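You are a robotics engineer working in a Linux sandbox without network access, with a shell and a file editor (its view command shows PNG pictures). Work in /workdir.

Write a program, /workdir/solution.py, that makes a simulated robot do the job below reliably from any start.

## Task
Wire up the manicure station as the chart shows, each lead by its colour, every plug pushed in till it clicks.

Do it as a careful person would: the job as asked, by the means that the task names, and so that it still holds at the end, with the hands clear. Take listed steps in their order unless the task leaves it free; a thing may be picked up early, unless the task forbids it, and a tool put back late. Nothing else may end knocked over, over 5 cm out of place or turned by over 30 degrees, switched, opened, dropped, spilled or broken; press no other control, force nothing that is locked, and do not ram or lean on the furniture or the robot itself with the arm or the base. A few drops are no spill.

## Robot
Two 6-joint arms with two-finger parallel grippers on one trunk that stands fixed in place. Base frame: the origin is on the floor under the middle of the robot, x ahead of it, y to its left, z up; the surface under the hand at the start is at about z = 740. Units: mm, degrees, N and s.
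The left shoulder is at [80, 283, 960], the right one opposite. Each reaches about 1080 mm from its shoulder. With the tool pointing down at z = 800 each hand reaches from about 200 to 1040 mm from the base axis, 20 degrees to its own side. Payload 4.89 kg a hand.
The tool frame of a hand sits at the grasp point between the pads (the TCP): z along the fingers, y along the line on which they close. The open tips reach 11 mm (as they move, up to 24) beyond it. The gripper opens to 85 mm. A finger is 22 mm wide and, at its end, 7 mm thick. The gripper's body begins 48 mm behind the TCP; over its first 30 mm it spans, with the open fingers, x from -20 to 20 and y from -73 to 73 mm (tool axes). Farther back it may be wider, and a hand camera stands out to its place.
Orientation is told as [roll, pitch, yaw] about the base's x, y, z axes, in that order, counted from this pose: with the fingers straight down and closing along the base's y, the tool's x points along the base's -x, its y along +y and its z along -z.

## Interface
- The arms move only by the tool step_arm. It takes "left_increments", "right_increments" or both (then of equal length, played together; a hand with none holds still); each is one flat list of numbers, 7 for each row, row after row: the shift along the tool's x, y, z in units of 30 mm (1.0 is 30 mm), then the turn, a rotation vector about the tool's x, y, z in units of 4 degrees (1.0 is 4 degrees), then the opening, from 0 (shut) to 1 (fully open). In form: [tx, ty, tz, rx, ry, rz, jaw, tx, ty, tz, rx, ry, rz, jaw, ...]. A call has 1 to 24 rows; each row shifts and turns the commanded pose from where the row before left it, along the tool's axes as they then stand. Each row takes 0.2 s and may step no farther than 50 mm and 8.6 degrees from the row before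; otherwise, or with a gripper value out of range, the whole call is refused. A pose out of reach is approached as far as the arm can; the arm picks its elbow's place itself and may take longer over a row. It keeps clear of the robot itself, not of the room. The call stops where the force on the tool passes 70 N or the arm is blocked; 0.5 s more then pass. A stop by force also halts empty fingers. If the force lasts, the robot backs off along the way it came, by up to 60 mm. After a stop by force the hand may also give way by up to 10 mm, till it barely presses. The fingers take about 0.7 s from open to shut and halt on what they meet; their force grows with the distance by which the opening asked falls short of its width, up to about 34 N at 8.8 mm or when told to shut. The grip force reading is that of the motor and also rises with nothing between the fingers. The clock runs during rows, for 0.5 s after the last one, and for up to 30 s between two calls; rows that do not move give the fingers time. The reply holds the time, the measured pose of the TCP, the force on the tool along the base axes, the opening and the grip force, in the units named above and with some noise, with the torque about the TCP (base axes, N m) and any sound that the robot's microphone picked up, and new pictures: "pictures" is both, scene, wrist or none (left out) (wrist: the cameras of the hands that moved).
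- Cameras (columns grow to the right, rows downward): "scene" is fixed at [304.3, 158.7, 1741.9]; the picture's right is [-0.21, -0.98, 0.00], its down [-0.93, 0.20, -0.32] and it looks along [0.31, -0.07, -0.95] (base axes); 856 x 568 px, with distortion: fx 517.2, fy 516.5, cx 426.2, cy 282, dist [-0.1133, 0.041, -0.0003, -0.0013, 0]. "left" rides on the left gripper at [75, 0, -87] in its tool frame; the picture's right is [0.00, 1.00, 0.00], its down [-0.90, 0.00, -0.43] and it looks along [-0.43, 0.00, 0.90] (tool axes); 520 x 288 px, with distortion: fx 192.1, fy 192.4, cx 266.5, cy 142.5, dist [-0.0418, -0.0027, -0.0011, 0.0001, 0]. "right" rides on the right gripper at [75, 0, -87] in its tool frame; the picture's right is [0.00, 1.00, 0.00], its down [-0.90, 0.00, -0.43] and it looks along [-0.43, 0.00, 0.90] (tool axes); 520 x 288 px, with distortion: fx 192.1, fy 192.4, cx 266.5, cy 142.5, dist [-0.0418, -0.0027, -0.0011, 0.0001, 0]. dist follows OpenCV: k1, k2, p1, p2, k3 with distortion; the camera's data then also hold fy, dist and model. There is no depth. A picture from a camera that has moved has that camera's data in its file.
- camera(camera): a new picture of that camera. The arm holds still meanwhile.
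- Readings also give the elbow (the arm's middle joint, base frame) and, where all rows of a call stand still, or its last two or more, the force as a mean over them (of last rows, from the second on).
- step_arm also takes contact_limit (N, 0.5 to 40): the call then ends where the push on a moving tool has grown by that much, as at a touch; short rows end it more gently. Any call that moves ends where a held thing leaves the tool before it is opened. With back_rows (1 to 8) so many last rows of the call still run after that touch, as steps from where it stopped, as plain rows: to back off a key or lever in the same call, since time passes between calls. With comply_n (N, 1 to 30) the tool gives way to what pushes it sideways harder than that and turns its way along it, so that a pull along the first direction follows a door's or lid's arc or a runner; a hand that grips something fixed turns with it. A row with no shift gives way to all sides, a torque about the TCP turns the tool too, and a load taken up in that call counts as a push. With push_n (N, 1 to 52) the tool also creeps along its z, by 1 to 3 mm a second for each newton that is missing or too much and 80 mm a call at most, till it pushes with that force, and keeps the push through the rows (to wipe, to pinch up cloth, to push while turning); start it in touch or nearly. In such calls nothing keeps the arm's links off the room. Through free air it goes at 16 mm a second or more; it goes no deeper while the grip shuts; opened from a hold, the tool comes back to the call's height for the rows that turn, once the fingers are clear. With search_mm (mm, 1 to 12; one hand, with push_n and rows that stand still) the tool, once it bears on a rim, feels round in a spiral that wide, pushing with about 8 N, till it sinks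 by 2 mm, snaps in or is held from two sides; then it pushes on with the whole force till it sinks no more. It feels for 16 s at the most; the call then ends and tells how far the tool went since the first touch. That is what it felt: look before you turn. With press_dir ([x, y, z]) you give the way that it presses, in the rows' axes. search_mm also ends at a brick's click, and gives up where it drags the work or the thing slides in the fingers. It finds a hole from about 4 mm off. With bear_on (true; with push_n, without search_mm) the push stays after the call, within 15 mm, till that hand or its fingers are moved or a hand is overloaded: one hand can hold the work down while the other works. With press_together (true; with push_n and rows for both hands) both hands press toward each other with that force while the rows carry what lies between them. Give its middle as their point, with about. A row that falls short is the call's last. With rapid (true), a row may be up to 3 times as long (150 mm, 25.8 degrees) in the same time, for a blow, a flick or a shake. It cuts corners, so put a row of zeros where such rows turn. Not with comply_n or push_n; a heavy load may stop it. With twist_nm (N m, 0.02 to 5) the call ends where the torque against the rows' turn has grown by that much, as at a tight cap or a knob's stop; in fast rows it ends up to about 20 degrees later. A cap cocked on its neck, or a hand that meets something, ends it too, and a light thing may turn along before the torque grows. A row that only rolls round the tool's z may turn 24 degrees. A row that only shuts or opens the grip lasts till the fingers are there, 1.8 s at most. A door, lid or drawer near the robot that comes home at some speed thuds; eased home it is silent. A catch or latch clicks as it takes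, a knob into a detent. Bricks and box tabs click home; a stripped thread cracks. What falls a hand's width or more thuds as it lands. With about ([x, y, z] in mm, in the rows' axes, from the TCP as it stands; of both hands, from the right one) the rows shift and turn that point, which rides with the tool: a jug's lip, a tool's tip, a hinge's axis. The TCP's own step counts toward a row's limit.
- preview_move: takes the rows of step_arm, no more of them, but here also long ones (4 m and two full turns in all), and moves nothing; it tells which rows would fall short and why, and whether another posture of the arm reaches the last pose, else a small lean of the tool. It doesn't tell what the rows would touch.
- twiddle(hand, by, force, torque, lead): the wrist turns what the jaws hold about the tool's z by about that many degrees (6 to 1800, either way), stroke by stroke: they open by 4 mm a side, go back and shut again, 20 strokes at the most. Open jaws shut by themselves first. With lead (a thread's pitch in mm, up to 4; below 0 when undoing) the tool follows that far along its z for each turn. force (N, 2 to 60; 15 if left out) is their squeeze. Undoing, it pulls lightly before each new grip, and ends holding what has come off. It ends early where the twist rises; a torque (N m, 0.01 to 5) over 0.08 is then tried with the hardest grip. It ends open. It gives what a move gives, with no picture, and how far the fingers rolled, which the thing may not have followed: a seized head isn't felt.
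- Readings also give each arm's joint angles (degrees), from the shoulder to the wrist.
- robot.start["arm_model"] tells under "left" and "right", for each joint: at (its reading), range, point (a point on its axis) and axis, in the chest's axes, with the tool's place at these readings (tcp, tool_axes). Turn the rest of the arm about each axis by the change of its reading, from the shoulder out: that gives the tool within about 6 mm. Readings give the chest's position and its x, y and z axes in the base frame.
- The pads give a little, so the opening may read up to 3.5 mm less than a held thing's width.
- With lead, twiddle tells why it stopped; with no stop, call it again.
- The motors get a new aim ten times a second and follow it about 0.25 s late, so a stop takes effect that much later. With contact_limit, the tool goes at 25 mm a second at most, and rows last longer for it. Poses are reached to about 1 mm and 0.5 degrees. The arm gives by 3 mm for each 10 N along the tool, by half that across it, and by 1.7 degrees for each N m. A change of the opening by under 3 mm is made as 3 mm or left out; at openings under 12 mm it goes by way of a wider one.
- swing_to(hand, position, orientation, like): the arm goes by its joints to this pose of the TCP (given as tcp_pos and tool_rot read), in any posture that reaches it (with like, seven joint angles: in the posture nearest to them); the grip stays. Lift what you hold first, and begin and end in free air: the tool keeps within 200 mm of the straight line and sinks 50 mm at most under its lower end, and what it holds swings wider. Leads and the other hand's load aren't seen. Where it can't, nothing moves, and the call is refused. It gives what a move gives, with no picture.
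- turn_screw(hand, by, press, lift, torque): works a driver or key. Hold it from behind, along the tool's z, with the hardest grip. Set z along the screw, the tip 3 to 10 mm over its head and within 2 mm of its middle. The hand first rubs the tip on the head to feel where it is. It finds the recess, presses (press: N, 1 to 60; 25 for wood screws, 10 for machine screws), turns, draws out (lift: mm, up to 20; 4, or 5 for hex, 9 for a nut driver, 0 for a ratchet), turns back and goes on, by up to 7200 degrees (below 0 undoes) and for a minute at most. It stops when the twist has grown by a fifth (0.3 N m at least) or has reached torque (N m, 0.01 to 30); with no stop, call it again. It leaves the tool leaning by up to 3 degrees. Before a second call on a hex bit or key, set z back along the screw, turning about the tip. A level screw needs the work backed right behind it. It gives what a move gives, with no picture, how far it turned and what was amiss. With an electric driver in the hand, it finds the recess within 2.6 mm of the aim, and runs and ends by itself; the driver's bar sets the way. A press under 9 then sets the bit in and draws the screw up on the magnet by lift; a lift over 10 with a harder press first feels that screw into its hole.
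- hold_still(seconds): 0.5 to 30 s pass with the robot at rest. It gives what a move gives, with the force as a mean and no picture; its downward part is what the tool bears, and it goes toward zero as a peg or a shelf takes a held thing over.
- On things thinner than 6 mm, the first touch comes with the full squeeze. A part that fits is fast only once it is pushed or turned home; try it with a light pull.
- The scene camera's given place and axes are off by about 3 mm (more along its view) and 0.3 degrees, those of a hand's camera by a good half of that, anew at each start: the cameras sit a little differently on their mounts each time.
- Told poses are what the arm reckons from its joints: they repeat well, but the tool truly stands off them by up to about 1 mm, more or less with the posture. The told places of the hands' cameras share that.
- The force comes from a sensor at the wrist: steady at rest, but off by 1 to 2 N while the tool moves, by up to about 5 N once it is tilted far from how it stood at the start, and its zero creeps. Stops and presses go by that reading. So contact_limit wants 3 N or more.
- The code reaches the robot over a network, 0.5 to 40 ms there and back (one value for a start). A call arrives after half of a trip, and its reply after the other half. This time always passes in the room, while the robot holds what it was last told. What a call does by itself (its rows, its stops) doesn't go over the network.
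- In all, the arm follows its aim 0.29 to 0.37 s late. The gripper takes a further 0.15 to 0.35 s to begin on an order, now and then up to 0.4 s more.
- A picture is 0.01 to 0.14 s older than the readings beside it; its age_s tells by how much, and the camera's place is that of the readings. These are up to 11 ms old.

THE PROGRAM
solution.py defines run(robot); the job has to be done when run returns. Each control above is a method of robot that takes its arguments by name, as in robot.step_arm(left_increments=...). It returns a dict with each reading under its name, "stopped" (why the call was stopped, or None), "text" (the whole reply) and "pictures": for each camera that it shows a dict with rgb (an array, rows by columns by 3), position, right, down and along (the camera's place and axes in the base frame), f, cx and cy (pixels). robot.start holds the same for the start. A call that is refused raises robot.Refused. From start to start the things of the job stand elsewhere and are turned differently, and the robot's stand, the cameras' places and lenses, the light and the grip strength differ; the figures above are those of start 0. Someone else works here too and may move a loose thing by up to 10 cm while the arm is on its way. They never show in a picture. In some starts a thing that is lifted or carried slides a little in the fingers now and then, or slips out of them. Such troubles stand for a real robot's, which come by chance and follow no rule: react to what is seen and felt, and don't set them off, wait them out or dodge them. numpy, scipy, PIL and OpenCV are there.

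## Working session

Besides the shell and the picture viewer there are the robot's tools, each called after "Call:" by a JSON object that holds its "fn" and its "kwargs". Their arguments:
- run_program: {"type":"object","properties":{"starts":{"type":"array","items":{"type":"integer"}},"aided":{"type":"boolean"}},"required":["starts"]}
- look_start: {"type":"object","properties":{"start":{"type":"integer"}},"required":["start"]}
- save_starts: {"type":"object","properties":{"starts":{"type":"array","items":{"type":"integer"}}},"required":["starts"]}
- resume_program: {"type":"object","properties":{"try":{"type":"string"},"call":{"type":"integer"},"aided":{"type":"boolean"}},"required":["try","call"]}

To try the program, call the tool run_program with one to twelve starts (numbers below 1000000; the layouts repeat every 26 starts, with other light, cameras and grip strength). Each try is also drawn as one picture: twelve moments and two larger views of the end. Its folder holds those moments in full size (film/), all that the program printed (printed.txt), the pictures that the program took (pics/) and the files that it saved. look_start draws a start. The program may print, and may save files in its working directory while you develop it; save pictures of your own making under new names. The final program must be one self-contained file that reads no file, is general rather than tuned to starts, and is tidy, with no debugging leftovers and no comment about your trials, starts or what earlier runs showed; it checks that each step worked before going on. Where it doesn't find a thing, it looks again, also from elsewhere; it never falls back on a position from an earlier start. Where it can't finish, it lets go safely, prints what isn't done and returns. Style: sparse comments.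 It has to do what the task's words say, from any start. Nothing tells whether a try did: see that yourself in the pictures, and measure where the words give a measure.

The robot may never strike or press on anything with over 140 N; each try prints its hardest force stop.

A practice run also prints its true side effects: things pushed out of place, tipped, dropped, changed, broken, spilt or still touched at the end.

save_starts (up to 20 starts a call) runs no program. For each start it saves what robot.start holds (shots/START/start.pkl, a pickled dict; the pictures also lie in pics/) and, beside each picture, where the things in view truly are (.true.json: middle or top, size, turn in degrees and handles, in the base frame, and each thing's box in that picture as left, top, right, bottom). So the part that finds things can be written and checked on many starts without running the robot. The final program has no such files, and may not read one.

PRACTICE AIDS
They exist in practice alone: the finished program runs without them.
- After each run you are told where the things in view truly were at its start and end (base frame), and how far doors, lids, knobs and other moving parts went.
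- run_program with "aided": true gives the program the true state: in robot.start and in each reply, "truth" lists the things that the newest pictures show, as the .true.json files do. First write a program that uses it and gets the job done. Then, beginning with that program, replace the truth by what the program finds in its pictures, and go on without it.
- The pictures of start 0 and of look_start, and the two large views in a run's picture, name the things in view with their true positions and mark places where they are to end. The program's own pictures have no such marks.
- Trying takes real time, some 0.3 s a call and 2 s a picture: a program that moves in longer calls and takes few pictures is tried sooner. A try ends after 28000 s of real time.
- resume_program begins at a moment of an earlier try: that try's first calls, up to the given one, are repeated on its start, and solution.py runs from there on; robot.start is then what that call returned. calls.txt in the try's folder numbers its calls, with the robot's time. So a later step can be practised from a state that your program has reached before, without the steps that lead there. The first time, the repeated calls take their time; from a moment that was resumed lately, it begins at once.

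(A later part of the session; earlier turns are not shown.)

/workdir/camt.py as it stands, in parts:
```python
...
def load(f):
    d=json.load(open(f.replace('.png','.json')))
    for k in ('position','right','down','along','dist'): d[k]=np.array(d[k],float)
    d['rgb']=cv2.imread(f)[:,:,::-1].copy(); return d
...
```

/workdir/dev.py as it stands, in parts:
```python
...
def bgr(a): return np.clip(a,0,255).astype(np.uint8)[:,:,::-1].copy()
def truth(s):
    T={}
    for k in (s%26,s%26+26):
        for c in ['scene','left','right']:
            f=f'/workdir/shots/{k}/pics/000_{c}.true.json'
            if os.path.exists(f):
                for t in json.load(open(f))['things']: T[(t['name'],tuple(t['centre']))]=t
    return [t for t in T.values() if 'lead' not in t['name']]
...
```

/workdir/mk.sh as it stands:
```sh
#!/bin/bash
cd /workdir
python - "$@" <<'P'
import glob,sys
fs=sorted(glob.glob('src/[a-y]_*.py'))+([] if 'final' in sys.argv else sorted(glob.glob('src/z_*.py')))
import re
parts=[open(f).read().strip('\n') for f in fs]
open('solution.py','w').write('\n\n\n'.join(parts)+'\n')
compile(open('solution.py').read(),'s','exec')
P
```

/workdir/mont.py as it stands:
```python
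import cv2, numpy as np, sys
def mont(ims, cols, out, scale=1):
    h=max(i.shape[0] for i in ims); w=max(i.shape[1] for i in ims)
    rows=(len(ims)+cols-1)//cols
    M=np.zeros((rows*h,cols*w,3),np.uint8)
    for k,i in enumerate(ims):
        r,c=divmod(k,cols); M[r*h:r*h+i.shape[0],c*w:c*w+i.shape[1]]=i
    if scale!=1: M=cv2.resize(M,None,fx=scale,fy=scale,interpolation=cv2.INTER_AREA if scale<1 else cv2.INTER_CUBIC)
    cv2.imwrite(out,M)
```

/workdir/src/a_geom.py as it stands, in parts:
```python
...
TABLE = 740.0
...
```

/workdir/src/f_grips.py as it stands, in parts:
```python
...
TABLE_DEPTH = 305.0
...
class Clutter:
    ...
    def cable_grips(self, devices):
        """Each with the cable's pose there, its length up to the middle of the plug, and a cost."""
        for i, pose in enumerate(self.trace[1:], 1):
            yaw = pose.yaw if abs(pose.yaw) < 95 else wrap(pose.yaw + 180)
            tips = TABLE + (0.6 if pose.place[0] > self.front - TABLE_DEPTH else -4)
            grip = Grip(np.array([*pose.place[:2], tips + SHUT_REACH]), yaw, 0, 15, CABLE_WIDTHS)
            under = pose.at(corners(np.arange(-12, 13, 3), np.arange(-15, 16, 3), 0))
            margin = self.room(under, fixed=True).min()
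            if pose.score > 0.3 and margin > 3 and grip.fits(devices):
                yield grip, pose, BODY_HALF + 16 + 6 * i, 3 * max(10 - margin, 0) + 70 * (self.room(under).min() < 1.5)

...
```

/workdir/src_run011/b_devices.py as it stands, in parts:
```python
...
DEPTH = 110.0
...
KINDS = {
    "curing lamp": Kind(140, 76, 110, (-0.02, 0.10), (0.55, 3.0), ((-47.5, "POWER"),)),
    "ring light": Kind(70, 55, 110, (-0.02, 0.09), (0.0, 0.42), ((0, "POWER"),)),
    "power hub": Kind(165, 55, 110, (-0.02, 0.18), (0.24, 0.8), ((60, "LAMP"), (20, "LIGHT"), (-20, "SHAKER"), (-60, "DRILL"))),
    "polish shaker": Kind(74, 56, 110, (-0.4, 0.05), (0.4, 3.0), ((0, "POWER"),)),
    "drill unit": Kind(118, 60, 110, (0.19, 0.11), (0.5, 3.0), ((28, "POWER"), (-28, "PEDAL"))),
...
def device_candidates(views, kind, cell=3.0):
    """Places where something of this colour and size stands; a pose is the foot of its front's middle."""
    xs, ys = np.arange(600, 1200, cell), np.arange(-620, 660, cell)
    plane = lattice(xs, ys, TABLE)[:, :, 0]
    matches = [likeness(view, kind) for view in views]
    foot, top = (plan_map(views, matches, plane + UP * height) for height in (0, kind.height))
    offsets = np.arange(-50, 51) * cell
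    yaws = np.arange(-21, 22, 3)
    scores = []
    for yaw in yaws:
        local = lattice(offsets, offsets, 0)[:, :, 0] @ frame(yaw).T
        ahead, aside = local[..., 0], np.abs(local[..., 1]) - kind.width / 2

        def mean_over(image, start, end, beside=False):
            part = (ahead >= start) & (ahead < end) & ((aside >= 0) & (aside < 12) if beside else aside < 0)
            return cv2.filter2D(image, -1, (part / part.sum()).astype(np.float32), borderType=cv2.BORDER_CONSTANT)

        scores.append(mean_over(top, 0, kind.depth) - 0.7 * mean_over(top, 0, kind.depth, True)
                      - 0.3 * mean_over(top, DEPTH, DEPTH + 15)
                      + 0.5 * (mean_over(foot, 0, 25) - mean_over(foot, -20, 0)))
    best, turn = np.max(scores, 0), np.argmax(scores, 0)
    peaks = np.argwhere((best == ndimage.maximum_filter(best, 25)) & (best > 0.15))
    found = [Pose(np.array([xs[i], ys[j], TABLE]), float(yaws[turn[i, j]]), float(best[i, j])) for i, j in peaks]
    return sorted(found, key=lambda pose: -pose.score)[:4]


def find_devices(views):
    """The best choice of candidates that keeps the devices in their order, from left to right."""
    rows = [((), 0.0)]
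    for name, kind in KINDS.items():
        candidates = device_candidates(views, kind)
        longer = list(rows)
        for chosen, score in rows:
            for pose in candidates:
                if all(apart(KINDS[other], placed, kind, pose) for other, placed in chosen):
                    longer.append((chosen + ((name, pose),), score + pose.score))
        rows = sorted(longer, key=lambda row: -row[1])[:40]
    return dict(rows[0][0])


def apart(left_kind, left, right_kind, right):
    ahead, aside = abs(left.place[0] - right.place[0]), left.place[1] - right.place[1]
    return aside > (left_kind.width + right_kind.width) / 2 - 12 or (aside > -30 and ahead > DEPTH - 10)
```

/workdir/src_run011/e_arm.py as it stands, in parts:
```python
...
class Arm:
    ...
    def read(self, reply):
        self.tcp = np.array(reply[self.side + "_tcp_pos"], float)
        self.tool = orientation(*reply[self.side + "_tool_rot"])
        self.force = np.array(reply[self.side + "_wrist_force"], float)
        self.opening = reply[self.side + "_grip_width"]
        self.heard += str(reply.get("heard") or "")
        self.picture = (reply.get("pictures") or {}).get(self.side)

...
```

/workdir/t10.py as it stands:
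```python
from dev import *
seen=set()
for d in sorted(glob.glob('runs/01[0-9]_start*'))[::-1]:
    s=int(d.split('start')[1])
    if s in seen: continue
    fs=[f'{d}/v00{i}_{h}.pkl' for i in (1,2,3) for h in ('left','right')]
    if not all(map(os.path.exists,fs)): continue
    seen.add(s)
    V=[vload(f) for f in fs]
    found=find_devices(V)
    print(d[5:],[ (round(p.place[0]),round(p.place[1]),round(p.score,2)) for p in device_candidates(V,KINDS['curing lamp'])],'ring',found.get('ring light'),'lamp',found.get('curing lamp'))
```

Call:
{"fn": "look_start", "kwargs": {"start": 1}}

```text
time: 0.0
left_tcp_pos: [533.2, 288.2, 1034.9]
left_tool_rot: [0.0, 0.1, 0.0]
left_wrist_force: [0.0, 0.0, 0.0]
left_wrist_torque: [0.0, 0.0, 0.0]
left_grip_width: 85.1
left_gripper_force: 0.1
left_joint angles: [-0.3, -0.5, 0.0, 106.5, 105.9, 90.0, -0.3]
left_elbow: [56.1, 412.9, 1384.9]
right_tcp_pos: [623.9, -217.0, 1060.4]
right_tool_rot: [0.0, 0.0, 0.0]
right_wrist_force: [0.0, 0.0, 0.0]
right_wrist_torque: [0.0, 0.0, 0.0]
right_grip_width: 85.1
right_gripper_force: 0.0
right_joint angles: [6.9, 13.4, 0.0, 87.0, 100.4, 90.0, 6.9]
right_elbow: [157.0, -401.1, 1373.2]
chest position: [-0.0, -0.0, 959.9]
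chest axes: [[1.0, -0.0002, 0.0], [0.0002, 1.0, 0.0], [0.0, 0.0, 1.0]]
pictures: runs/014_start1/pics/000_scene.png, runs/014_start1/pics/000_right.png, runs/014_start1/pics/000_left.png
```

```bash
cd /workdir && cat runs/011_start1/log.txt | head -30; cat runs/011_start1/calls.txt | head -12 | cut -c1-200; python - <<'E'
from dev import *
for t in truth(1): print(t['name'],t['centre'],t.get('size'),t.get('yaw'))
a=cv2.imread('runs/014_start1/pics/000_scene.png'); 
ims=[cv2.resize(a[60:400,150:750],None,fx=1.73,fy=1.73)]
b=[bgr(pickle.load(open(f'runs/011_start1/v00{i}_left.pkl','rb'))[0]['rgb'])[::-1,::-1] for i in (1,2)]
im=np.vstack([ims[0][:,:1038],np.hstack(b)[:,:1038]])
cv2.imwrite('v/a.png',im)
E
```

```text
[3 t5] device curing lamp <978.0,328.0 0.0 s0.61>
[3 t5] device ring light <850.9,243.2 -0.4 s0.74>
[3 t5] device power hub <850.0,89.5 -0.2 s0.74>
[3 t5] device polish shaker <842.8,-62.7 4.4 s0.65>
[3 t5] device drill unit <828.9,-186.8 3.5 s0.64>
[3 t5] device foot pedal <837.5,-300.5 -8.6 s0.75>
[3 t5] rail 850.051414883207
[5 t17] inspect polish shaker <842.5,-63.1 3.8 s0.93>
[11 t25] pushed polish shaker [851.9 -54.2 765.1] [-30.3   1.1   4.9]
[14 t28] inspect polish shaker <850.2,-57.3 -0.3 s0.92>
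[17 t32] inspect drill unit <829.4,-188.2 3.2 s0.93>
[22 t40] pushed drill unit [ 851.6 -180.7  764.1] [-25.2   0.9   2.6]
[25 t43] inspect drill unit <850.4,-181.9 -0.4 s0.93>
[28 t47] inspect foot pedal <837.3,-302.2 -8.7 s0.83>
[33 t54] pushed foot pedal [ 850.3 -320.3  764.4] [-30.4  -7.2   5.1]
[36 t58] inspect foot pedal <848.5,-314.2 -2.8 s0.85>
[41 t64] pushed foot pedal [ 851.6 -337.4  765. ] [-26.   -2.3   4.5]
[44 t68] inspect foot pedal <850.9,-317.4 -0.1 s0.83>
[46 t71] loose purple [<687.6,145.2 -6.1 s0.82>, <681.1,66.2 -4.0 s0.73>]
[46 t71] loose yellow [<692.2,310.7 -31.2 s0.80>, <733.9,378.1 -31.2 s0.78>]
[46 t71] loose green [<706.3,-127.7 -0.9 s0.74>, <710.4,-47.7 -0.2 s0.70>]
[46 t71] loose red [<752.5,190.8 20.7 s0.78>, <782.9,117.5 20.4 s0.77>]
[46 t71] loose blue [<751.5,-239.0 6.5 s0.71>, <763.4,-317.8 5.9 s0.67>]
[46 t71] job <710.4,-47.7 -0.2 s0.70> green power hub SHAKER
[48 t76] inspect power hub <850.7,89.7 0.0 s0.85>
[49 t78] close green <709.5,-48.3 -2.0 s0.87>
[49 t78] grips [('body', 0.0), ('body', 0.5), ('loose', 4.1), ('loose', 5.1)] 0.0
[53 t84] down body [0.6 0.2 0.2] [ 0.1  0.  -0.2]
[54 t85] shut 12.8
[57 t90] seat green [ 3.  -3.7 -2. ] 0.95 slid [1.6 0.3 1.4] 0.96 12.8
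1 1.9 s step_arm
2 3.6 s step_arm
3 5.4 s step_arm
4 15.9 s step_arm
5 17.2 s step_arm
6 19.1 s step_arm
7 20.6 s step_arm
8 22.3 s step_arm
9 23.2 s step_arm
10 24.1 s step_arm
11 25.0 s step_arm
12 25.9 s step_arm
purple plug [689.0, 145.0, 746.0] [13.0, 13.0, 48.0] -95.0
purple plug [682.0, 65.0, 746.0] [13.0, 13.0, 48.0] -95.0
yellow plug [735.0, 378.0, 746.0] [13.0, 13.0, 48.0] -122.0
yellow plug [693.0, 310.0, 746.0] [13.0, 13.0, 48.0] -122.0
green plug [711.0, -49.0, 746.0] [13.0, 13.0, 48.0] -92.0
green plug [708.0, -129.0, 746.0] [13.0, 13.0, 48.0] -92.0
red plug [754.0, 190.0, 746.0] [13.0, 13.0, 48.0] -67.0
red plug [785.0, 117.0, 746.0] [13.0, 13.0, 48.0] -67.0
blue plug [763.0, -238.0, 746.0] [13.0, 13.0, 68.0] -81.0
blue plug [775.0, -317.0, 746.0] [13.0, 13.0, 68.0] -81.0
drill unit [884.0, -185.0, 770.0] [120.0, 110.0, 60.0] -87.0
desk ring light [905.0, 245.0, 861.0] [119.0, 110.0, 243.0] -90.0
```

View /workdir/v/a.png

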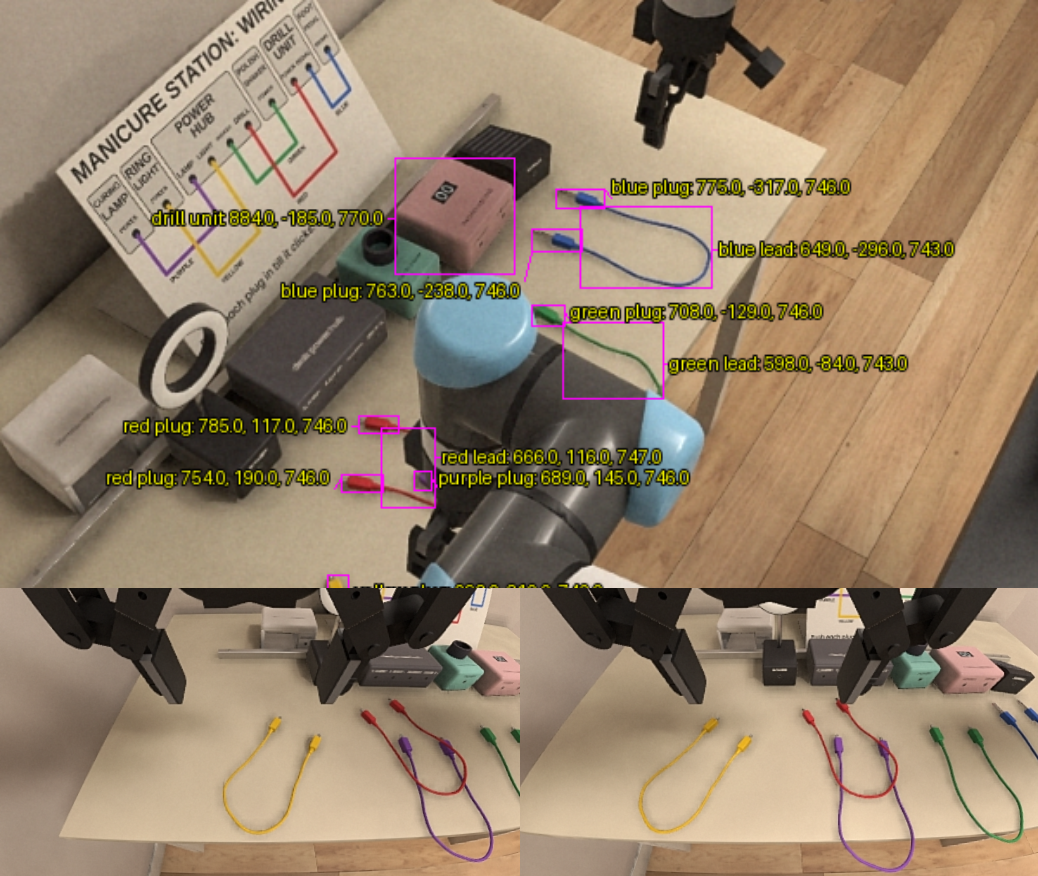

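```bash
cd /workdir && python - <<'E'
import re
p='src/b_devices.py'; s=open(p).read()
s=s.replace("key=lambda pose: -pose.score)[:4]","key=lambda pose: -pose.score)[:6]")
s=s.replace("""                if all(apart(KINDS[other], placed, kind, pose) for other, placed in chosen):
""","""                if not chosen or adjoin(KINDS[chosen[-1][0]], chosen[-1][1], kind, pose):
""")
s=s[:s.index("def apart")]+'''def adjoin(left_kind, left, right_kind, right):
    """Whether two devices can be neighbours: side by side, or one partly behind the other."""
    ahead, aside = abs(left.place[0] - right.place[0]), left.place[1] - right.place[1]
    gap = aside - (left_kind.width + right_kind.width) / 2
    return ahead < 180 and gap < 160 and (gap > -12 or (aside > -30 and ahead > DEPTH - 10))
'''
open(p,'w').write(s)
p='src/f_grips.py'; s=open(p).read()
s=s.replace("""            tips = TABLE + (0.6 if pose.place[0] > self.front - TABLE_DEPTH else -4)
""","""            # A loop that juts out over the table's edge droops.
            tips = TABLE + np.interp(self.front - pose.place[0] - TABLE_DEPTH, (0, 1, 30, 70), (0.6, -4, -6, -15))
""")
open(p,'w').write(s)
E
python t10.py | sed 's/\[.*\]//' ; ./mk.sh
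```

```text
013_start5  ring <855.0,244.0 0.0 s0.68> lamp <846.0,394.0 0.0 s0.81>
013_start25  ring <753.0,292.0 3.0 s0.59> lamp <756.0,436.0 0.0 s0.80>
013_start22  ring <912.0,241.0 0.0 s0.77> lamp <891.0,385.0 0.0 s0.82>
013_start19  ring <906.0,97.0 0.0 s0.71> lamp <903.0,235.0 0.0 s0.67>
013_start10  ring <903.0,190.0 3.0 s0.82> lamp <900.0,334.0 0.0 s0.72>
013_start0  ring <756.0,244.0 0.0 s0.75> lamp <756.0,382.0 0.0 s0.78>
012_start7  ring <909.0,196.0 0.0 s0.83> lamp <882.0,340.0 0.0 s0.81>
012_start21  ring <855.0,97.0 0.0 s0.75> lamp <852.0,235.0 0.0 s0.80>
012_start20  ring <804.0,292.0 3.0 s0.79> lamp <804.0,436.0 -3.0 s0.83>
012_start17  ring <855.0,295.0 3.0 s0.80> lamp <834.0,439.0 6.0 s0.87>
012_start16  ring <855.0,151.0 -3.0 s0.87> lamp <852.0,286.0 0.0 s0.73>
012_start11  ring <804.0,145.0 0.0 s0.83> lamp <774.0,289.0 9.0 s0.84>
011_start9  ring <753.0,142.0 0.0 s0.73> lamp <750.0,286.0 -3.0 s0.80>
011_start8  ring <855.0,145.0 3.0 s0.78> lamp <852.0,286.0 0.0 s0.72>
011_start6  ring <756.0,244.0 0.0 s0.70> lamp <756.0,385.0 0.0 s0.87>
011_start4  ring <753.0,199.0 -3.0 s0.81> lamp <735.0,337.0 0.0 s0.81>
011_start2  ring <756.0,292.0 3.0 s0.70> lamp <756.0,433.0 0.0 s0.83>
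011_start12  ring <804.0,244.0 3.0 s0.79> lamp <792.0,394.0 0.0 s0.80>
011_start1  ring <855.0,244.0 3.0 s0.71> lamp <981.0,328.0 0.0 s0.62>
010_start3  ring <906.0,244.0 0.0 s0.81> lamp <879.0,388.0 0.0 s0.77>
010_start15  ring <906.0,196.0 0.0 s0.88> lamp <906.0,334.0 0.0 s0.78>
010_start14  ring <855.0,292.0 3.0 s0.78> lamp <840.0,439.0 0.0 s0.79>
010_start13  ring <858.0,145.0 0.0 s0.83> lamp <846.0,292.0 0.0 s0.81>
```

Call:
{"fn": "run_program", "kwargs": {"starts": [63,73,68,66,64,70,75,76,54,55,56,71], "aided": true}}

```text
start 63: the program ran to its end; ended at 705 s after 442 calls; force stops 0; side effects: none; picture: runs/015_start63/film.png
truly, at the start (base frame, mm): purple lead middle [519.0, -5.0, 742.0]; purple plug middle [629.0, 37.0, 746.0], turned -88.0 degrees; purple plug middle [631.0, -43.0, 746.0], turned -89.0 degrees; yellow lead middle [584.0, 203.0, 743.0]; yellow plug middle [691.0, 254.0, 746.0], turned -84.0 degrees; yellow plug middle [699.0, 174.0, 746.0], turned -84.0 degrees; green lead middle [613.0, -209.0, 743.0]; green plug middle [724.0, -169.0, 746.0], turned -90.0 degrees; green plug middle [724.0, -249.0, 746.0], turned -90.0 degrees; red lead middle [584.0, 20.0, 744.0]; red plug middle [671.0, 101.0, 746.0], turned -68.0 degrees; red plug middle [702.0, 27.0, 746.0], turned -67.0 degrees; blue lead middle [601.0, -396.0, 743.0]; blue plug middle [691.0, -305.0, 746.0], turned -63.0 degrees; blue plug middle [728.0, -376.0, 746.0], turned -63.0 degrees; desk ring light middle [855.0, 145.0, 861.0], turned -90.0 degrees
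truly, at the end (base frame, mm): purple lead middle [686.0, 157.0, 753.0]; purple plug middle [785.0, 268.0, 770.0], turned -89.0 degrees; purple plug middle [787.0, 43.0, 770.0], turned -91.0 degrees; yellow lead middle [680.0, 63.0, 751.0]; yellow plug middle [787.0, 145.0, 769.0], turned -90.0 degrees; yellow plug middle [787.0, 3.0, 770.0], turned -90.0 degrees; green lead middle [677.0, -103.0, 753.0]; green plug middle [786.0, -37.0, 770.0], turned -90.0 degrees; green plug middle [785.0, -167.0, 770.0], turned -91.0 degrees; red lead middle [681.0, -174.0, 754.0]; red plug middle [787.0, -77.0, 770.0], turned -90.0 degrees; red plug middle [786.0, -259.0, 770.0], turned -90.0 degrees; blue lead middle [676.0, -371.0, 754.0]; blue plug middle [797.0, -315.0, 770.0], turned -90.0 degrees; blue plug middle [796.0, -424.0, 770.0], turned -90.0 degrees; mini curing lamp middle [855.0, 317.0, 778.0], turned -89.0 degrees
setbacks 0 draws 1 calls 442 sim 705.0 real 846

start 73: the program ran to its end; ended at 702 s after 439 calls; force stops 0; side effects: none; picture: runs/015_start73/film.png
truly, at the start (base frame, mm): purple lead middle [670.0, 71.0, 743.0]; purple plug middle [786.0, 94.0, 746.0], turned -99.0 degrees; purple plug middle [774.0, 15.0, 746.0], turned -99.0 degrees; yellow lead middle [632.0, 117.0, 744.0]; yellow plug middle [749.0, 134.0, 746.0], turned -101.0 degrees; yellow plug middle [734.0, 56.0, 746.0], turned -101.0 degrees; green lead middle [646.0, -282.0, 743.0]; green plug middle [750.0, -227.0, 746.0], turned -82.0 degrees; green plug middle [761.0, -307.0, 746.0], turned -82.0 degrees; red lead middle [644.0, -87.0, 743.0]; red plug middle [762.0, -99.0, 746.0], turned -116.0 degrees; red plug middle [727.0, -171.0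, 746.0], turned -116.0 degrees; blue lead middle [573.0, -395.0, 742.0]; blue plug middle [696.0, -363.0, 746.0], turned -94.0 degrees; blue plug middle [691.0, -443.0, 746.0], turned -94.0 degrees; desk ring light middle [905.0, 95.0, 861.0], turned -90.0 degrees
truly, at the end (base frame, mm): purple lead middle [733.0, 87.0, 753.0]; purple plug middle [837.0, 188.0, 770.0], turned -90.0 degrees; purple plug middle [836.0, -12.0, 770.0], turned -91.0 degrees; yellow lead middle [728.0, 24.0, 754.0]; yellow plug middle [836.0, 95.0, 770.0], turned -90.0 degrees; yellow plug middle [837.0, -52.0, 770.0], turned -90.0 degrees; green lead middle [728.0, -158.0, 753.0]; green plug middle [836.0, -92.0, 770.0], turned -90.0 degrees; green plug middle [837.0, -221.0, 770.0], turned -90.0 degrees; red lead middle [732.0, -236.0, 754.0]; red plug middle [836.0, -132.0, 770.0], turned -90.0 degrees; red plug middle [835.0, -330.0, 770.0], turned -91.0 degrees; blue lead middle [726.0, -432.0, 754.0]; blue plug middle [847.0, -386.0, 770.0], turned -90.0 degrees; blue plug middle [846.0, -472.0, 770.0], turned -90.0 degrees; mini curing lamp middle [906.0, 235.0, 778.0], turned -90.0 degrees
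setbacks 0 draws 2 calls 439 sim 701.9 real 887

start 68: the program ran to its end; ended at 626 s after 393 calls; force stops 0; side effects: none; picture: runs/015_start68/film.png
truly, at the start (base frame, mm): purple lead middle [679.0, 148.0, 744.0]; purple plug middle [795.0, 170.0, 746.0], turned -99.0 degrees; purple plug middle [783.0, 91.0, 746.0], turned -99.0 degrees; yellow lead middle [626.0, 239.0, 743.0]; yellow plug middle [743.0, 251.0, 746.0], turned -102.0 degrees; yellow plug middle [723.0, 166.0, 746.0], turned -106.0 degrees; green lead middle [644.0, -260.0, 743.0]; green plug middle [725.0, -174.0, 746.0], turned -64.0 degrees; green plug middle [760.0, -245.0, 746.0], turned -63.0 degrees; red lead middle [662.0, 30.0, 743.0]; red plug middle [778.0, 52.0, 746.0], turned -99.0 degrees; red plug middle [765.0, -27.0, 746.0], turned -99.0 degrees; blue lead middle [601.0, -353.0, 744.0]; blue plug middle [728.0, -332.0, 747.0], turned -99.0 degrees; blue plug middle [715.0, -411.0, 746.0], turned -99.0 degrees; drill unit middle [888.0, -308.0, 770.0], turned -92.0 degrees
truly, at the end (base frame, mm): purple lead middle [732.0, 142.0, 753.0]; purple plug middle [836.0, 238.0, 770.0], turned -89.0 degrees; purple plug middle [837.0, 49.0, 770.0], turned -90.0 degrees; yellow lead middle [728.0, 73.0, 754.0]; yellow plug middle [837.0, 145.0, 770.0], turned -90.0 degrees; yellow plug middle [836.0, 9.0, 770.0], turned -90.0 degrees; green lead middle [727.0, -95.0, 753.0]; green plug middle [837.0, -31.0, 770.0], turned -90.0 degrees; green plug middle [836.0, -156.0, 770.0], turned -90.0 degrees; red lead middle [735.0, -181.0, 755.0]; red plug middle [836.0, -71.0, 770.0], turned -90.0 degrees; red plug middle [837.0, -281.0, 770.0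], turned -91.0 degrees; blue lead middle [727.0, -391.0, 754.0]; blue plug middle [847.0, -337.0, 770.0], turned -90.0 degrees; blue plug middle [847.0, -441.0, 770.0], turned -90.0 degrees; mini curing lamp middle [906.0, 285.0, 778.0], turned -90.0 degrees
setbacks 0 draws 0 calls 393 sim 625.6 real 790

start 66: the program ran to its end; ended at 724 s after 451 calls; force stops 0; side effects: none; picture: runs/015_start66/film.png
truly, at the start (base frame, mm): purple lead middle [685.0, 145.0, 743.0]; purple plug middle [799.0, 185.0, 746.0], turned -91.0 degrees; purple plug middle [792.0, 103.0, 746.0], turned -86.0 degrees; yellow lead middle [610.0, 369.0, 743.0]; yellow plug middle [707.0, 435.0, 746.0], turned -76.0 degrees; yellow plug middle [727.0, 358.0, 746.0], turned -76.0 degrees; green lead middle [650.0, -5.0, 744.0]; green plug middle [766.0, -26.0, 746.0], turned -119.0 degrees; green plug middle [726.0, -95.0, 746.0], turned -120.0 degrees; red lead middle [651.0, 58.0, 745.0]; red plug middle [732.0, 136.0, 747.0], turned -71.0 degrees; red plug middle [775.0, 67.0, 747.0], turned -66.0 degrees; blue lead middle [607.0, -111.0, 743.0]; blue plug middle [728.0, -155.0, 746.0], turned -128.0 degrees; blue plug middle [678.0, -217.0, 746.0], turned -128.0 degrees; polish shaker middle [869.0, -20.0, 781.0], turned -93.0 degrees
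truly, at the end (base frame, mm): purple lead middle [732.0, 297.0, 754.0]; purple plug middle [836.0, 394.0, 770.0], turned -89.0 degrees; purple plug middle [837.0, 200.0, 770.0], turned -91.0 degrees; yellow lead middle [727.0, 226.0, 753.0]; yellow plug middle [837.0, 295.0, 770.0], turned -90.0 degrees; yellow plug middle [835.0, 160.0, 770.0], turned -90.0 degrees; green lead middle [728.0, 47.0, 753.0]; green plug middle [836.0, 120.0, 770.0], turned -90.0 degrees; green plug middle [836.0, -21.0, 770.0], turned -90.0 degrees; red lead middle [732.0, -20.0, 755.0]; red plug middle [836.0, 80.0, 770.0], turned -90.0 degrees; red plug middle [837.0, -109.0, 770.0], turned -90.0 degrees; blue lead middle [726.0, -224.0, 754.0]; blue plug middle [846.0, -165.0, 770.0], turned -90.0 degrees; blue plug middle [847.0, -280.0, 770.0], turned -90.0 degrees; desk ring light middle [906.0, 295.0, 861.0], turned -90.0 degrees
setbacks 0 draws 2 calls 451 sim 724.1 real 896

start 64: the program ran to its end; ended at 628 s after 414 calls; force stops 0; side effects: none; picture: runs/015_start64/film.png
truly, at the start (base frame, mm): purple lead middle [570.0, 177.0, 745.0]; purple plug middle [683.0, 218.0, 747.0], turned -89.0 degrees; purple plug middle [679.0, 141.0, 747.0], turned -89.0 degrees; yellow lead middle [590.0, 254.0, 744.0]; yellow plug middle [661.0, 347.0, 746.0], turned -57.0 degrees; yellow plug middle [706.0, 281.0, 746.0], turned -56.0 degrees; green lead middle [569.0, -82.0, 743.0]; green plug middle [675.0, -29.0, 746.0], turned -83.0 degrees; green plug middle [684.0, -109.0, 746.0], turned -83.0 degrees; red lead middle [575.0, 113.0, 743.0]; red plug middle [691.0, 93.0, 746.0], turned -118.0 degrees; red plug middle [653.0, 24.0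, 746.0], turned -119.0 degrees; blue lead middle [591.0, -296.0, 743.0]; blue plug middle [689.0, -214.0, 746.0], turned -68.0 degrees; blue plug middle [719.0, -288.0, 746.0], turned -68.0 degrees; foot pedal middle [837.0, -331.0, 768.0], turned -89.0 degrees
truly, at the end (base frame, mm): purple lead middle [683.0, 249.0, 754.0]; purple plug middle [786.0, 347.0, 770.0], turned -89.0 degrees; purple plug middle [787.0, 150.0, 770.0], turned -91.0 degrees; yellow lead middle [678.0, 174.0, 753.0]; yellow plug middle [787.0, 245.0, 770.0], turned -90.0 degrees; yellow plug middle [786.0, 110.0, 770.0], turned -90.0 degrees; green lead middle [680.0, -12.0, 753.0]; green plug middle [787.0, 70.0, 770.0], turned -89.0 degrees; green plug middle [787.0, -91.0, 770.0], turned -90.0 degrees; red lead middle [684.0, -78.0, 755.0]; red plug middle [786.0, 30.0, 770.0], turned -89.0 degrees; red plug middle [785.0, -181.0, 770.0], turned -91.0 degrees; blue lead middle [677.0, -286.0, 754.0]; blue plug middle [797.0, -237.0, 770.0], turned -90.0 degrees; blue plug middle [797.0, -332.0, 770.0], turned -90.0 degrees; desk ring light middle [856.0, 245.0, 861.0], turned -90.0 degrees
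setbacks 0 draws 1 calls 414 sim 628.3 real 789

start 70: the program ran to its end; ended at 642 s after 423 calls; force stops 0; side effects: none; picture: runs/015_start70/film.png
truly, at the start (base frame, mm): purple lead middle [686.0, 199.0, 743.0]; purple plug middle [804.0, 195.0, 746.0], turned -112.0 degrees; purple plug middle [775.0, 121.0, 746.0], turned -112.0 degrees; yellow lead middle [641.0, 376.0, 743.0]; yellow plug middle [758.0, 369.0, 746.0], turned -113.0 degrees; yellow plug middle [727.0, 295.0, 746.0], turned -113.0 degrees; green lead middle [597.0, -179.0, 743.0]; green plug middle [694.0, -115.0, 746.0], turned -77.0 degrees; green plug middle [716.0, -192.0, 746.0], turned -77.0 degrees; red lead middle [623.0, -40.0, 743.0]; red plug middle [713.0, 37.0, 746.0], turned -70.0 degrees; red plug middle [741.0, -38.0, 746.0], turned -70.0 degrees; blue lead middle [582.0, -230.0, 745.0]; blue plug middle [705.0, -265.0, 747.0], turned -123.0 degrees; blue plug middle [660.0, -330.0, 746.0], turned -122.0 degrees; drill unit middle [893.0, -251.0, 770.0], turned -96.0 degrees
truly, at the end (base frame, mm): purple lead middle [732.0, 199.0, 754.0]; purple plug middle [836.0, 298.0, 770.0], turned -88.0 degrees; purple plug middle [837.0, 101.0, 770.0], turned -91.0 degrees; yellow lead middle [728.0, 122.0, 753.0]; yellow plug middle [837.0, 194.0, 770.0], turned -90.0 degrees; yellow plug middle [836.0, 61.0, 770.0], turned -90.0 degrees; green lead middle [727.0, -44.0, 753.0]; green plug middle [836.0, 20.0, 770.0], turned -89.0 degrees; green plug middle [836.0, -107.0, 770.0], turned -90.0 degrees; red lead middle [734.0, -129.0, 754.0]; red plug middle [836.0, -20.0, 770.0], turned -89.0 degrees; red plug middle [836.0, -229.0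, 770.0], turned -91.0 degrees; blue lead middle [726.0, -327.0, 754.0]; blue plug middle [846.0, -285.0, 770.0], turned -90.0 degrees; blue plug middle [847.0, -372.0, 770.0], turned -90.0 degrees; mini curing lamp middle [904.0, 347.0, 778.0], turned -89.0 degrees
setbacks 0 draws 1 calls 423 sim 642.0 real 818

start 75: the program ran to its end; ended at 659 s after 418 calls; force stops 0; side effects: none; picture: runs/015_start75/film.png
truly, at the start (base frame, mm): purple lead middle [576.0, 35.0, 744.0]; purple plug middle [687.0, 72.0, 746.0], turned -90.0 degrees; purple plug middle [688.0, -7.0, 746.0], turned -94.0 degrees; yellow lead middle [601.0, 267.0, 743.0]; yellow plug middle [709.0, 315.0, 746.0], turned -86.0 degrees; yellow plug middle [715.0, 235.0, 746.0], turned -86.0 degrees; green lead middle [598.0, -200.0, 743.0]; green plug middle [703.0, -145.0, 746.0], turned -82.0 degrees; green plug middle [714.0, -224.0, 746.0], turned -82.0 degrees; red lead middle [609.0, 7.0, 743.0]; red plug middle [723.0, 28.0, 746.0], turned -99.0 degrees; red plug middle [713.0, -52.0, 746.0], turned -97.0 degrees; blue lead middle [596.0, -400.0, 743.0]; blue plug middle [680.0, -304.0, 746.0], turned -60.0 degrees; blue plug middle [721.0, -373.0, 746.0], turned -60.0 degrees; desk ring light middle [855.0, 195.0, 861.0], turned -90.0 degrees
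truly, at the end (base frame, mm): purple lead middle [683.0, 191.0, 754.0]; purple plug middle [787.0, 288.0, 770.0], turned -90.0 degrees; purple plug middle [787.0, 93.0, 770.0], turned -91.0 degrees; yellow lead middle [678.0, 119.0, 754.0]; yellow plug middle [787.0, 195.0, 770.0], turned -90.0 degrees; yellow plug middle [786.0, 53.0, 770.0], turned -90.0 degrees; green lead middle [678.0, -52.0, 753.0]; green plug middle [785.0, 13.0, 770.0], turned -90.0 degrees; green plug middle [787.0, -115.0, 770.0], turned -90.0 degrees; red lead middle [681.0, -122.0, 754.0]; red plug middle [787.0, -27.0, 770.0], turned -90.0 degrees; red plug middle [787.0, -206.0, 770.0], turned -90.0 degrees; blue lead middle [677.0, -322.0, 754.0]; blue plug middle [797.0, -262.0, 770.0], turned -90.0 degrees; blue plug middle [796.0, -387.0, 770.0], turned -91.0 degrees; mini curing lamp middle [856.0, 335.0, 778.0], turned -90.0 degrees
setbacks 0 draws 0 calls 418 sim 658.8 real 840

start 76: the program ran to its end; ended at 680 s after 440 calls; force stops 0; side effects: none; picture: runs/015_start76/film.png
truly, at the start (base frame, mm): purple lead middle [650.0, 167.0, 743.0]; purple plug middle [757.0, 216.0, 746.0], turned -85.0 degrees; purple plug middle [764.0, 137.0, 746.0], turned -85.0 degrees; yellow lead middle [662.0, 385.0, 743.0]; yellow plug middle [780.0, 380.0, 746.0], turned -112.0 degrees; yellow plug middle [750.0, 306.0, 746.0], turned -112.0 degrees; green lead middle [717.0, -86.0, 743.0]; green plug middle [835.0, -81.0, 746.0], turned -107.0 degrees; green plug middle [811.0, -158.0, 746.0], turned -107.0 degrees; red lead middle [683.0, 45.0, 743.0]; red plug middle [791.0, 93.0, 746.0], turned -86.0 degrees; red plug middle [797.0, 13.0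, 746.0], turned -86.0 degrees; blue lead middle [595.0, -272.0, 741.0]; blue plug middle [688.0, -184.0, 746.0], turned -65.0 degrees; blue plug middle [722.0, -256.0, 746.0], turned -65.0 degrees; desk ring light middle [955.0, 245.0, 861.0], turned -90.0 degrees
truly, at the end (base frame, mm): purple lead middle [783.0, 251.0, 754.0]; purple plug middle [886.0, 352.0, 770.0], turned -89.0 degrees; purple plug middle [886.0, 150.0, 770.0], turned -91.0 degrees; yellow lead middle [778.0, 175.0, 753.0]; yellow plug middle [887.0, 245.0, 770.0], turned -89.0 degrees; yellow plug middle [886.0, 110.0, 770.0], turned -90.0 degrees; green lead middle [778.0, 6.0, 753.0]; green plug middle [887.0, 70.0, 770.0], turned -90.0 degrees; green plug middle [886.0, -56.0, 770.0], turned -90.0 degrees; red lead middle [785.0, -80.0, 754.0]; red plug middle [886.0, 30.0, 770.0], turned -90.0 degrees; red plug middle [886.0, -183.0, 770.0], turned -92.0 degrees; blue lead middle [776.0, -288.0, 754.0]; blue plug middle [897.0, -240.0, 770.0], turned -90.0 degrees; blue plug middle [896.0, -322.0, 770.0], turned -90.0 degrees
setbacks 0 draws 1 calls 440 sim 679.7 real 862

start 54: the program ran to its end; ended at 610 s after 393 calls; force stops 0; side effects: none; picture: runs/015_start54/film.png
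truly, at the start (base frame, mm): purple lead middle [556.0, 238.0, 743.0]; purple plug middle [661.0, 292.0, 746.0], turned -83.0 degrees; purple plug middle [671.0, 212.0, 746.0], turned -83.0 degrees; yellow lead middle [498.0, 438.0, 743.0]; yellow plug middle [615.0, 453.0, 746.0], turned -103.0 degrees; yellow plug middle [597.0, 375.0, 746.0], turned -103.0 degrees; green lead middle [557.0, -70.0, 743.0]; green plug middle [673.0, -47.0, 746.0], turned -99.0 degrees; green plug middle [661.0, -126.0, 746.0], turned -99.0 degrees; red lead middle [573.0, 98.0, 743.0]; red plug middle [671.0, 163.0, 746.0], turned -76.0 degrees; red plug middle [691.0, 86.0, 746.0], turned -76.0 degrees; blue lead middle [565.0, -256.0, 743.0]; blue plug middle [665.0, -176.0, 746.0], turned -70.0 degrees; blue plug middle [693.0, -251.0, 746.0], turned -70.0 degrees; desk ring light middle [805.0, 295.0, 861.0], turned -90.0 degrees
truly, at the end (base frame, mm): purple lead middle [632.0, 292.0, 753.0]; purple plug middle [737.0, 388.0, 770.0], turned -90.0 degrees; purple plug middle [737.0, 200.0, 770.0], turned -90.0 degrees; yellow lead middle [628.0, 221.0, 754.0]; yellow plug middle [737.0, 295.0, 770.0], turned -90.0 degrees; yellow plug middle [737.0, 160.0, 770.0], turned -90.0 degrees; green lead middle [628.0, 49.0, 753.0]; green plug middle [737.0, 119.0, 770.0], turned -89.0 degrees; green plug middle [737.0, -20.0, 770.0], turned -90.0 degrees; red lead middle [633.0, -24.0, 754.0]; red plug middle [737.0, 80.0, 770.0], turned -90.0 degrees; red plug middle [736.0, -117.0, 770.0], turned -91.0 degrees; blue lead middle [627.0, -225.0, 754.0]; blue plug middle [747.0, -173.0, 770.0], turned -90.0 degrees; blue plug middle [747.0, -275.0, 770.0], turned -90.0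 degrees; desk ring light middle [806.0, 295.0, 861.0], turned -90.0 degrees
setbacks 0 draws 0 calls 393 sim 610.0 real 778

start 55: the program ran to its end; ended at 782 s after 481 calls; force stops 0; side effects: none; picture: runs/015_start55/film.png
truly, at the start (base frame, mm): purple lead middle [657.0, 226.0, 743.0]; purple plug middle [774.0, 210.0, 746.0], turned -117.0 degrees; purple plug middle [737.0, 140.0, 746.0], turned -118.0 degrees; yellow lead middle [632.0, 337.0, 742.0]; yellow plug middle [742.0, 380.0, 746.0], turned -88.0 degrees; yellow plug middle [745.0, 300.0, 746.0], turned -89.0 degrees; green lead middle [676.0, -100.0, 743.0]; green plug middle [772.0, -31.0, 746.0], turned -74.0 degrees; green plug middle [794.0, -107.0, 746.0], turned -74.0 degrees; red lead middle [676.0, 34.0, 743.0]; red plug middle [778.0, 94.0, 746.0], turned -79.0 degrees; red plug middle [792.0, 16.0, 746.0], turned -79.0 degrees; blue lead middle [578.0, -203.0, 738.0]; blue plug middle [703.0, -178.0, 746.0], turned -97.0 degrees; blue plug middle [694.0, -257.0, 746.0], turned -97.0 degrees; foot pedal middle [949.0, -313.0, 768.0], turned -92.0 degrees
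truly, at the end (base frame, mm): purple lead middle [783.0, 243.0, 753.0]; purple plug middle [886.0, 345.0, 769.0], turned -90.0 degrees; purple plug middle [887.0, 147.0, 769.0], turned -91.0 degrees; yellow lead middle [749.0, 187.0, 748.0]; yellow plug middle [792.0, 339.0, 746.0], turned -38.0 degrees; yellow plug middle [886.0, 107.0, 770.0], turned -90.0 degrees; green lead middle [777.0, 1.0, 753.0]; green plug middle [885.0, 67.0, 770.0], turned -89.0 degrees; green plug middle [886.0, -60.0, 770.0], turned -90.0 degrees; red lead middle [782.0, -74.0, 754.0]; red plug middle [886.0, 27.0, 769.0], turned -90.0 degrees; red plug middle [886.0, -164.0, 770.0], turned -90.0 degrees; blue lead middle [777.0, -266.0, 755.0]; blue plug middle [897.0, -220.0, 770.0], turned -90.0 degrees; blue plug middle [897.0, -315.0, 770.0], turned -90.0 degrees
Not done: the yellow lead to POWER on the ring light
setbacks 16 draws 0 calls 481 sim 782.0 real 880

start 56: the program ran to its end; ended at 654 s after 413 calls; force stops 0; side effects: none; picture: runs/015_start56/film.png
truly, at the start (base frame, mm): purple lead middle [505.0, 143.0, 744.0]; purple plug middle [617.0, 187.0, 746.0], turned -89.0 degrees; purple plug middle [615.0, 98.0, 747.0], turned -90.0 degrees; yellow lead middle [552.0, 312.0, 743.0]; yellow plug middle [667.0, 343.0, 746.0], turned -95.0 degrees; yellow plug middle [660.0, 263.0, 746.0], turned -95.0 degrees; green lead middle [581.0, -117.0, 743.0]; green plug middle [696.0, -145.0, 746.0], turned -124.0 degrees; green plug middle [652.0, -212.0, 746.0], turned -124.0 degrees; red lead middle [584.0, 67.0, 743.0]; red plug middle [672.0, 148.0, 746.0], turned -70.0 degrees; red plug middle [701.0, 73.0, 746.0], turned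 -69.0 degrees; blue lead middle [546.0, -305.0, 743.0]; blue plug middle [669.0, -269.0, 746.0], turned -92.0 degrees; blue plug middle [667.0, -349.0, 746.0], turned -92.0 degrees; mini curing lamp middle [789.0, 338.0, 778.0], turned -90.0 degrees
truly, at the end (base frame, mm): purple lead middle [632.0, 195.0, 755.0]; purple plug middle [736.0, 290.0, 770.0], turned -87.0 degrees; purple plug middle [737.0, 100.0, 770.0], turned -90.0 degrees; yellow lead middle [628.0, 125.0, 753.0]; yellow plug middle [737.0, 195.0, 770.0], turned -90.0 degrees; yellow plug middle [736.0, 59.0, 770.0], turned -90.0 degrees; green lead middle [628.0, -47.0, 753.0]; green plug middle [736.0, 19.0, 770.0], turned -89.0 degrees; green plug middle [737.0, -109.0, 770.0], turned -90.0 degrees; red lead middle [633.0, -124.0, 755.0]; red plug middle [736.0, -21.0, 770.0], turned -90.0 degrees; red plug middle [736.0, -218.0, 770.0], turned -90.0 degrees; blue lead middle [627.0, -325.0, 754.0]; blue plug middle [747.0, -274.0, 770.0], turned -90.0 degrees; blue plug middle [747.0, -372.0, 770.0], turned -90.0 degrees; mini curing lamp middle [803.0, 340.0, 778.0], turned -88.0 degrees
setbacks 0 draws 1 calls 413 sim 654.1 real 824

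start 71: the program ran to its end; ended at 653 s after 408 calls; force stops 0; side effects: none; picture: runs/015_start71/film.png
truly, at the start (base frame, mm): purple lead middle [732.0, 101.0, 743.0]; purple plug middle [850.0, 96.0, 746.0], turned -112.0 degrees; purple plug middle [820.0, 22.0, 746.0], turned -112.0 degrees; yellow lead middle [596.0, 171.0, 741.0]; yellow plug middle [709.0, 204.0, 746.0], turned -93.0 degrees; yellow plug middle [705.0, 124.0, 747.0], turned -93.0 degrees; green lead middle [719.0, -112.0, 743.0]; green plug middle [838.0, -105.0, 746.0], turned -108.0 degrees; green plug middle [812.0, -182.0, 746.0], turned -102.0 degrees; red lead middle [695.0, -82.0, 744.0]; red plug middle [810.0, -62.0, 746.0], turned -97.0 degrees; red plug middle [800.0, -138.0, 746.0], turned -102.0 degrees; blue lead middle [679.0, -305.0, 743.0]; blue plug middle [796.0, -252.0, 746.0], turned -84.0 degrees; blue plug middle [804.0, -332.0, 746.0], turned -84.0 degrees; mini curing lamp middle [955.0, 235.0, 778.0], turned -90.0 degrees
truly, at the end (base frame, mm): purple lead middle [781.0, 96.0, 754.0]; purple plug middle [886.0, 187.0, 770.0], turned -89.0 degrees; purple plug middle [886.0, 0.0, 770.0], turned -90.0 degrees; yellow lead middle [778.0, 25.0, 753.0]; yellow plug middle [887.0, 95.0, 770.0], turned -90.0 degrees; yellow plug middle [886.0, -40.0, 770.0], turned -90.0 degrees; green lead middle [777.0, -147.0, 753.0]; green plug middle [885.0, -80.0, 770.0], turned -89.0 degrees; green plug middle [887.0, -210.0, 770.0], turned -90.0 degrees; red lead middle [782.0, -219.0, 754.0]; red plug middle [887.0, -120.0, 770.0], turned -90.0 degrees; red plug middle [885.0, -309.0, 770.0], turned -91.0 degrees; blue lead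 middle [776.0, -419.0, 754.0]; blue plug middle [895.0, -365.0, 770.0], turned -90.0 degrees; blue plug middle [897.0, -475.0, 770.0], turned -90.0 degrees
setbacks 0 draws 1 calls 408 sim 652.9 real 822
```

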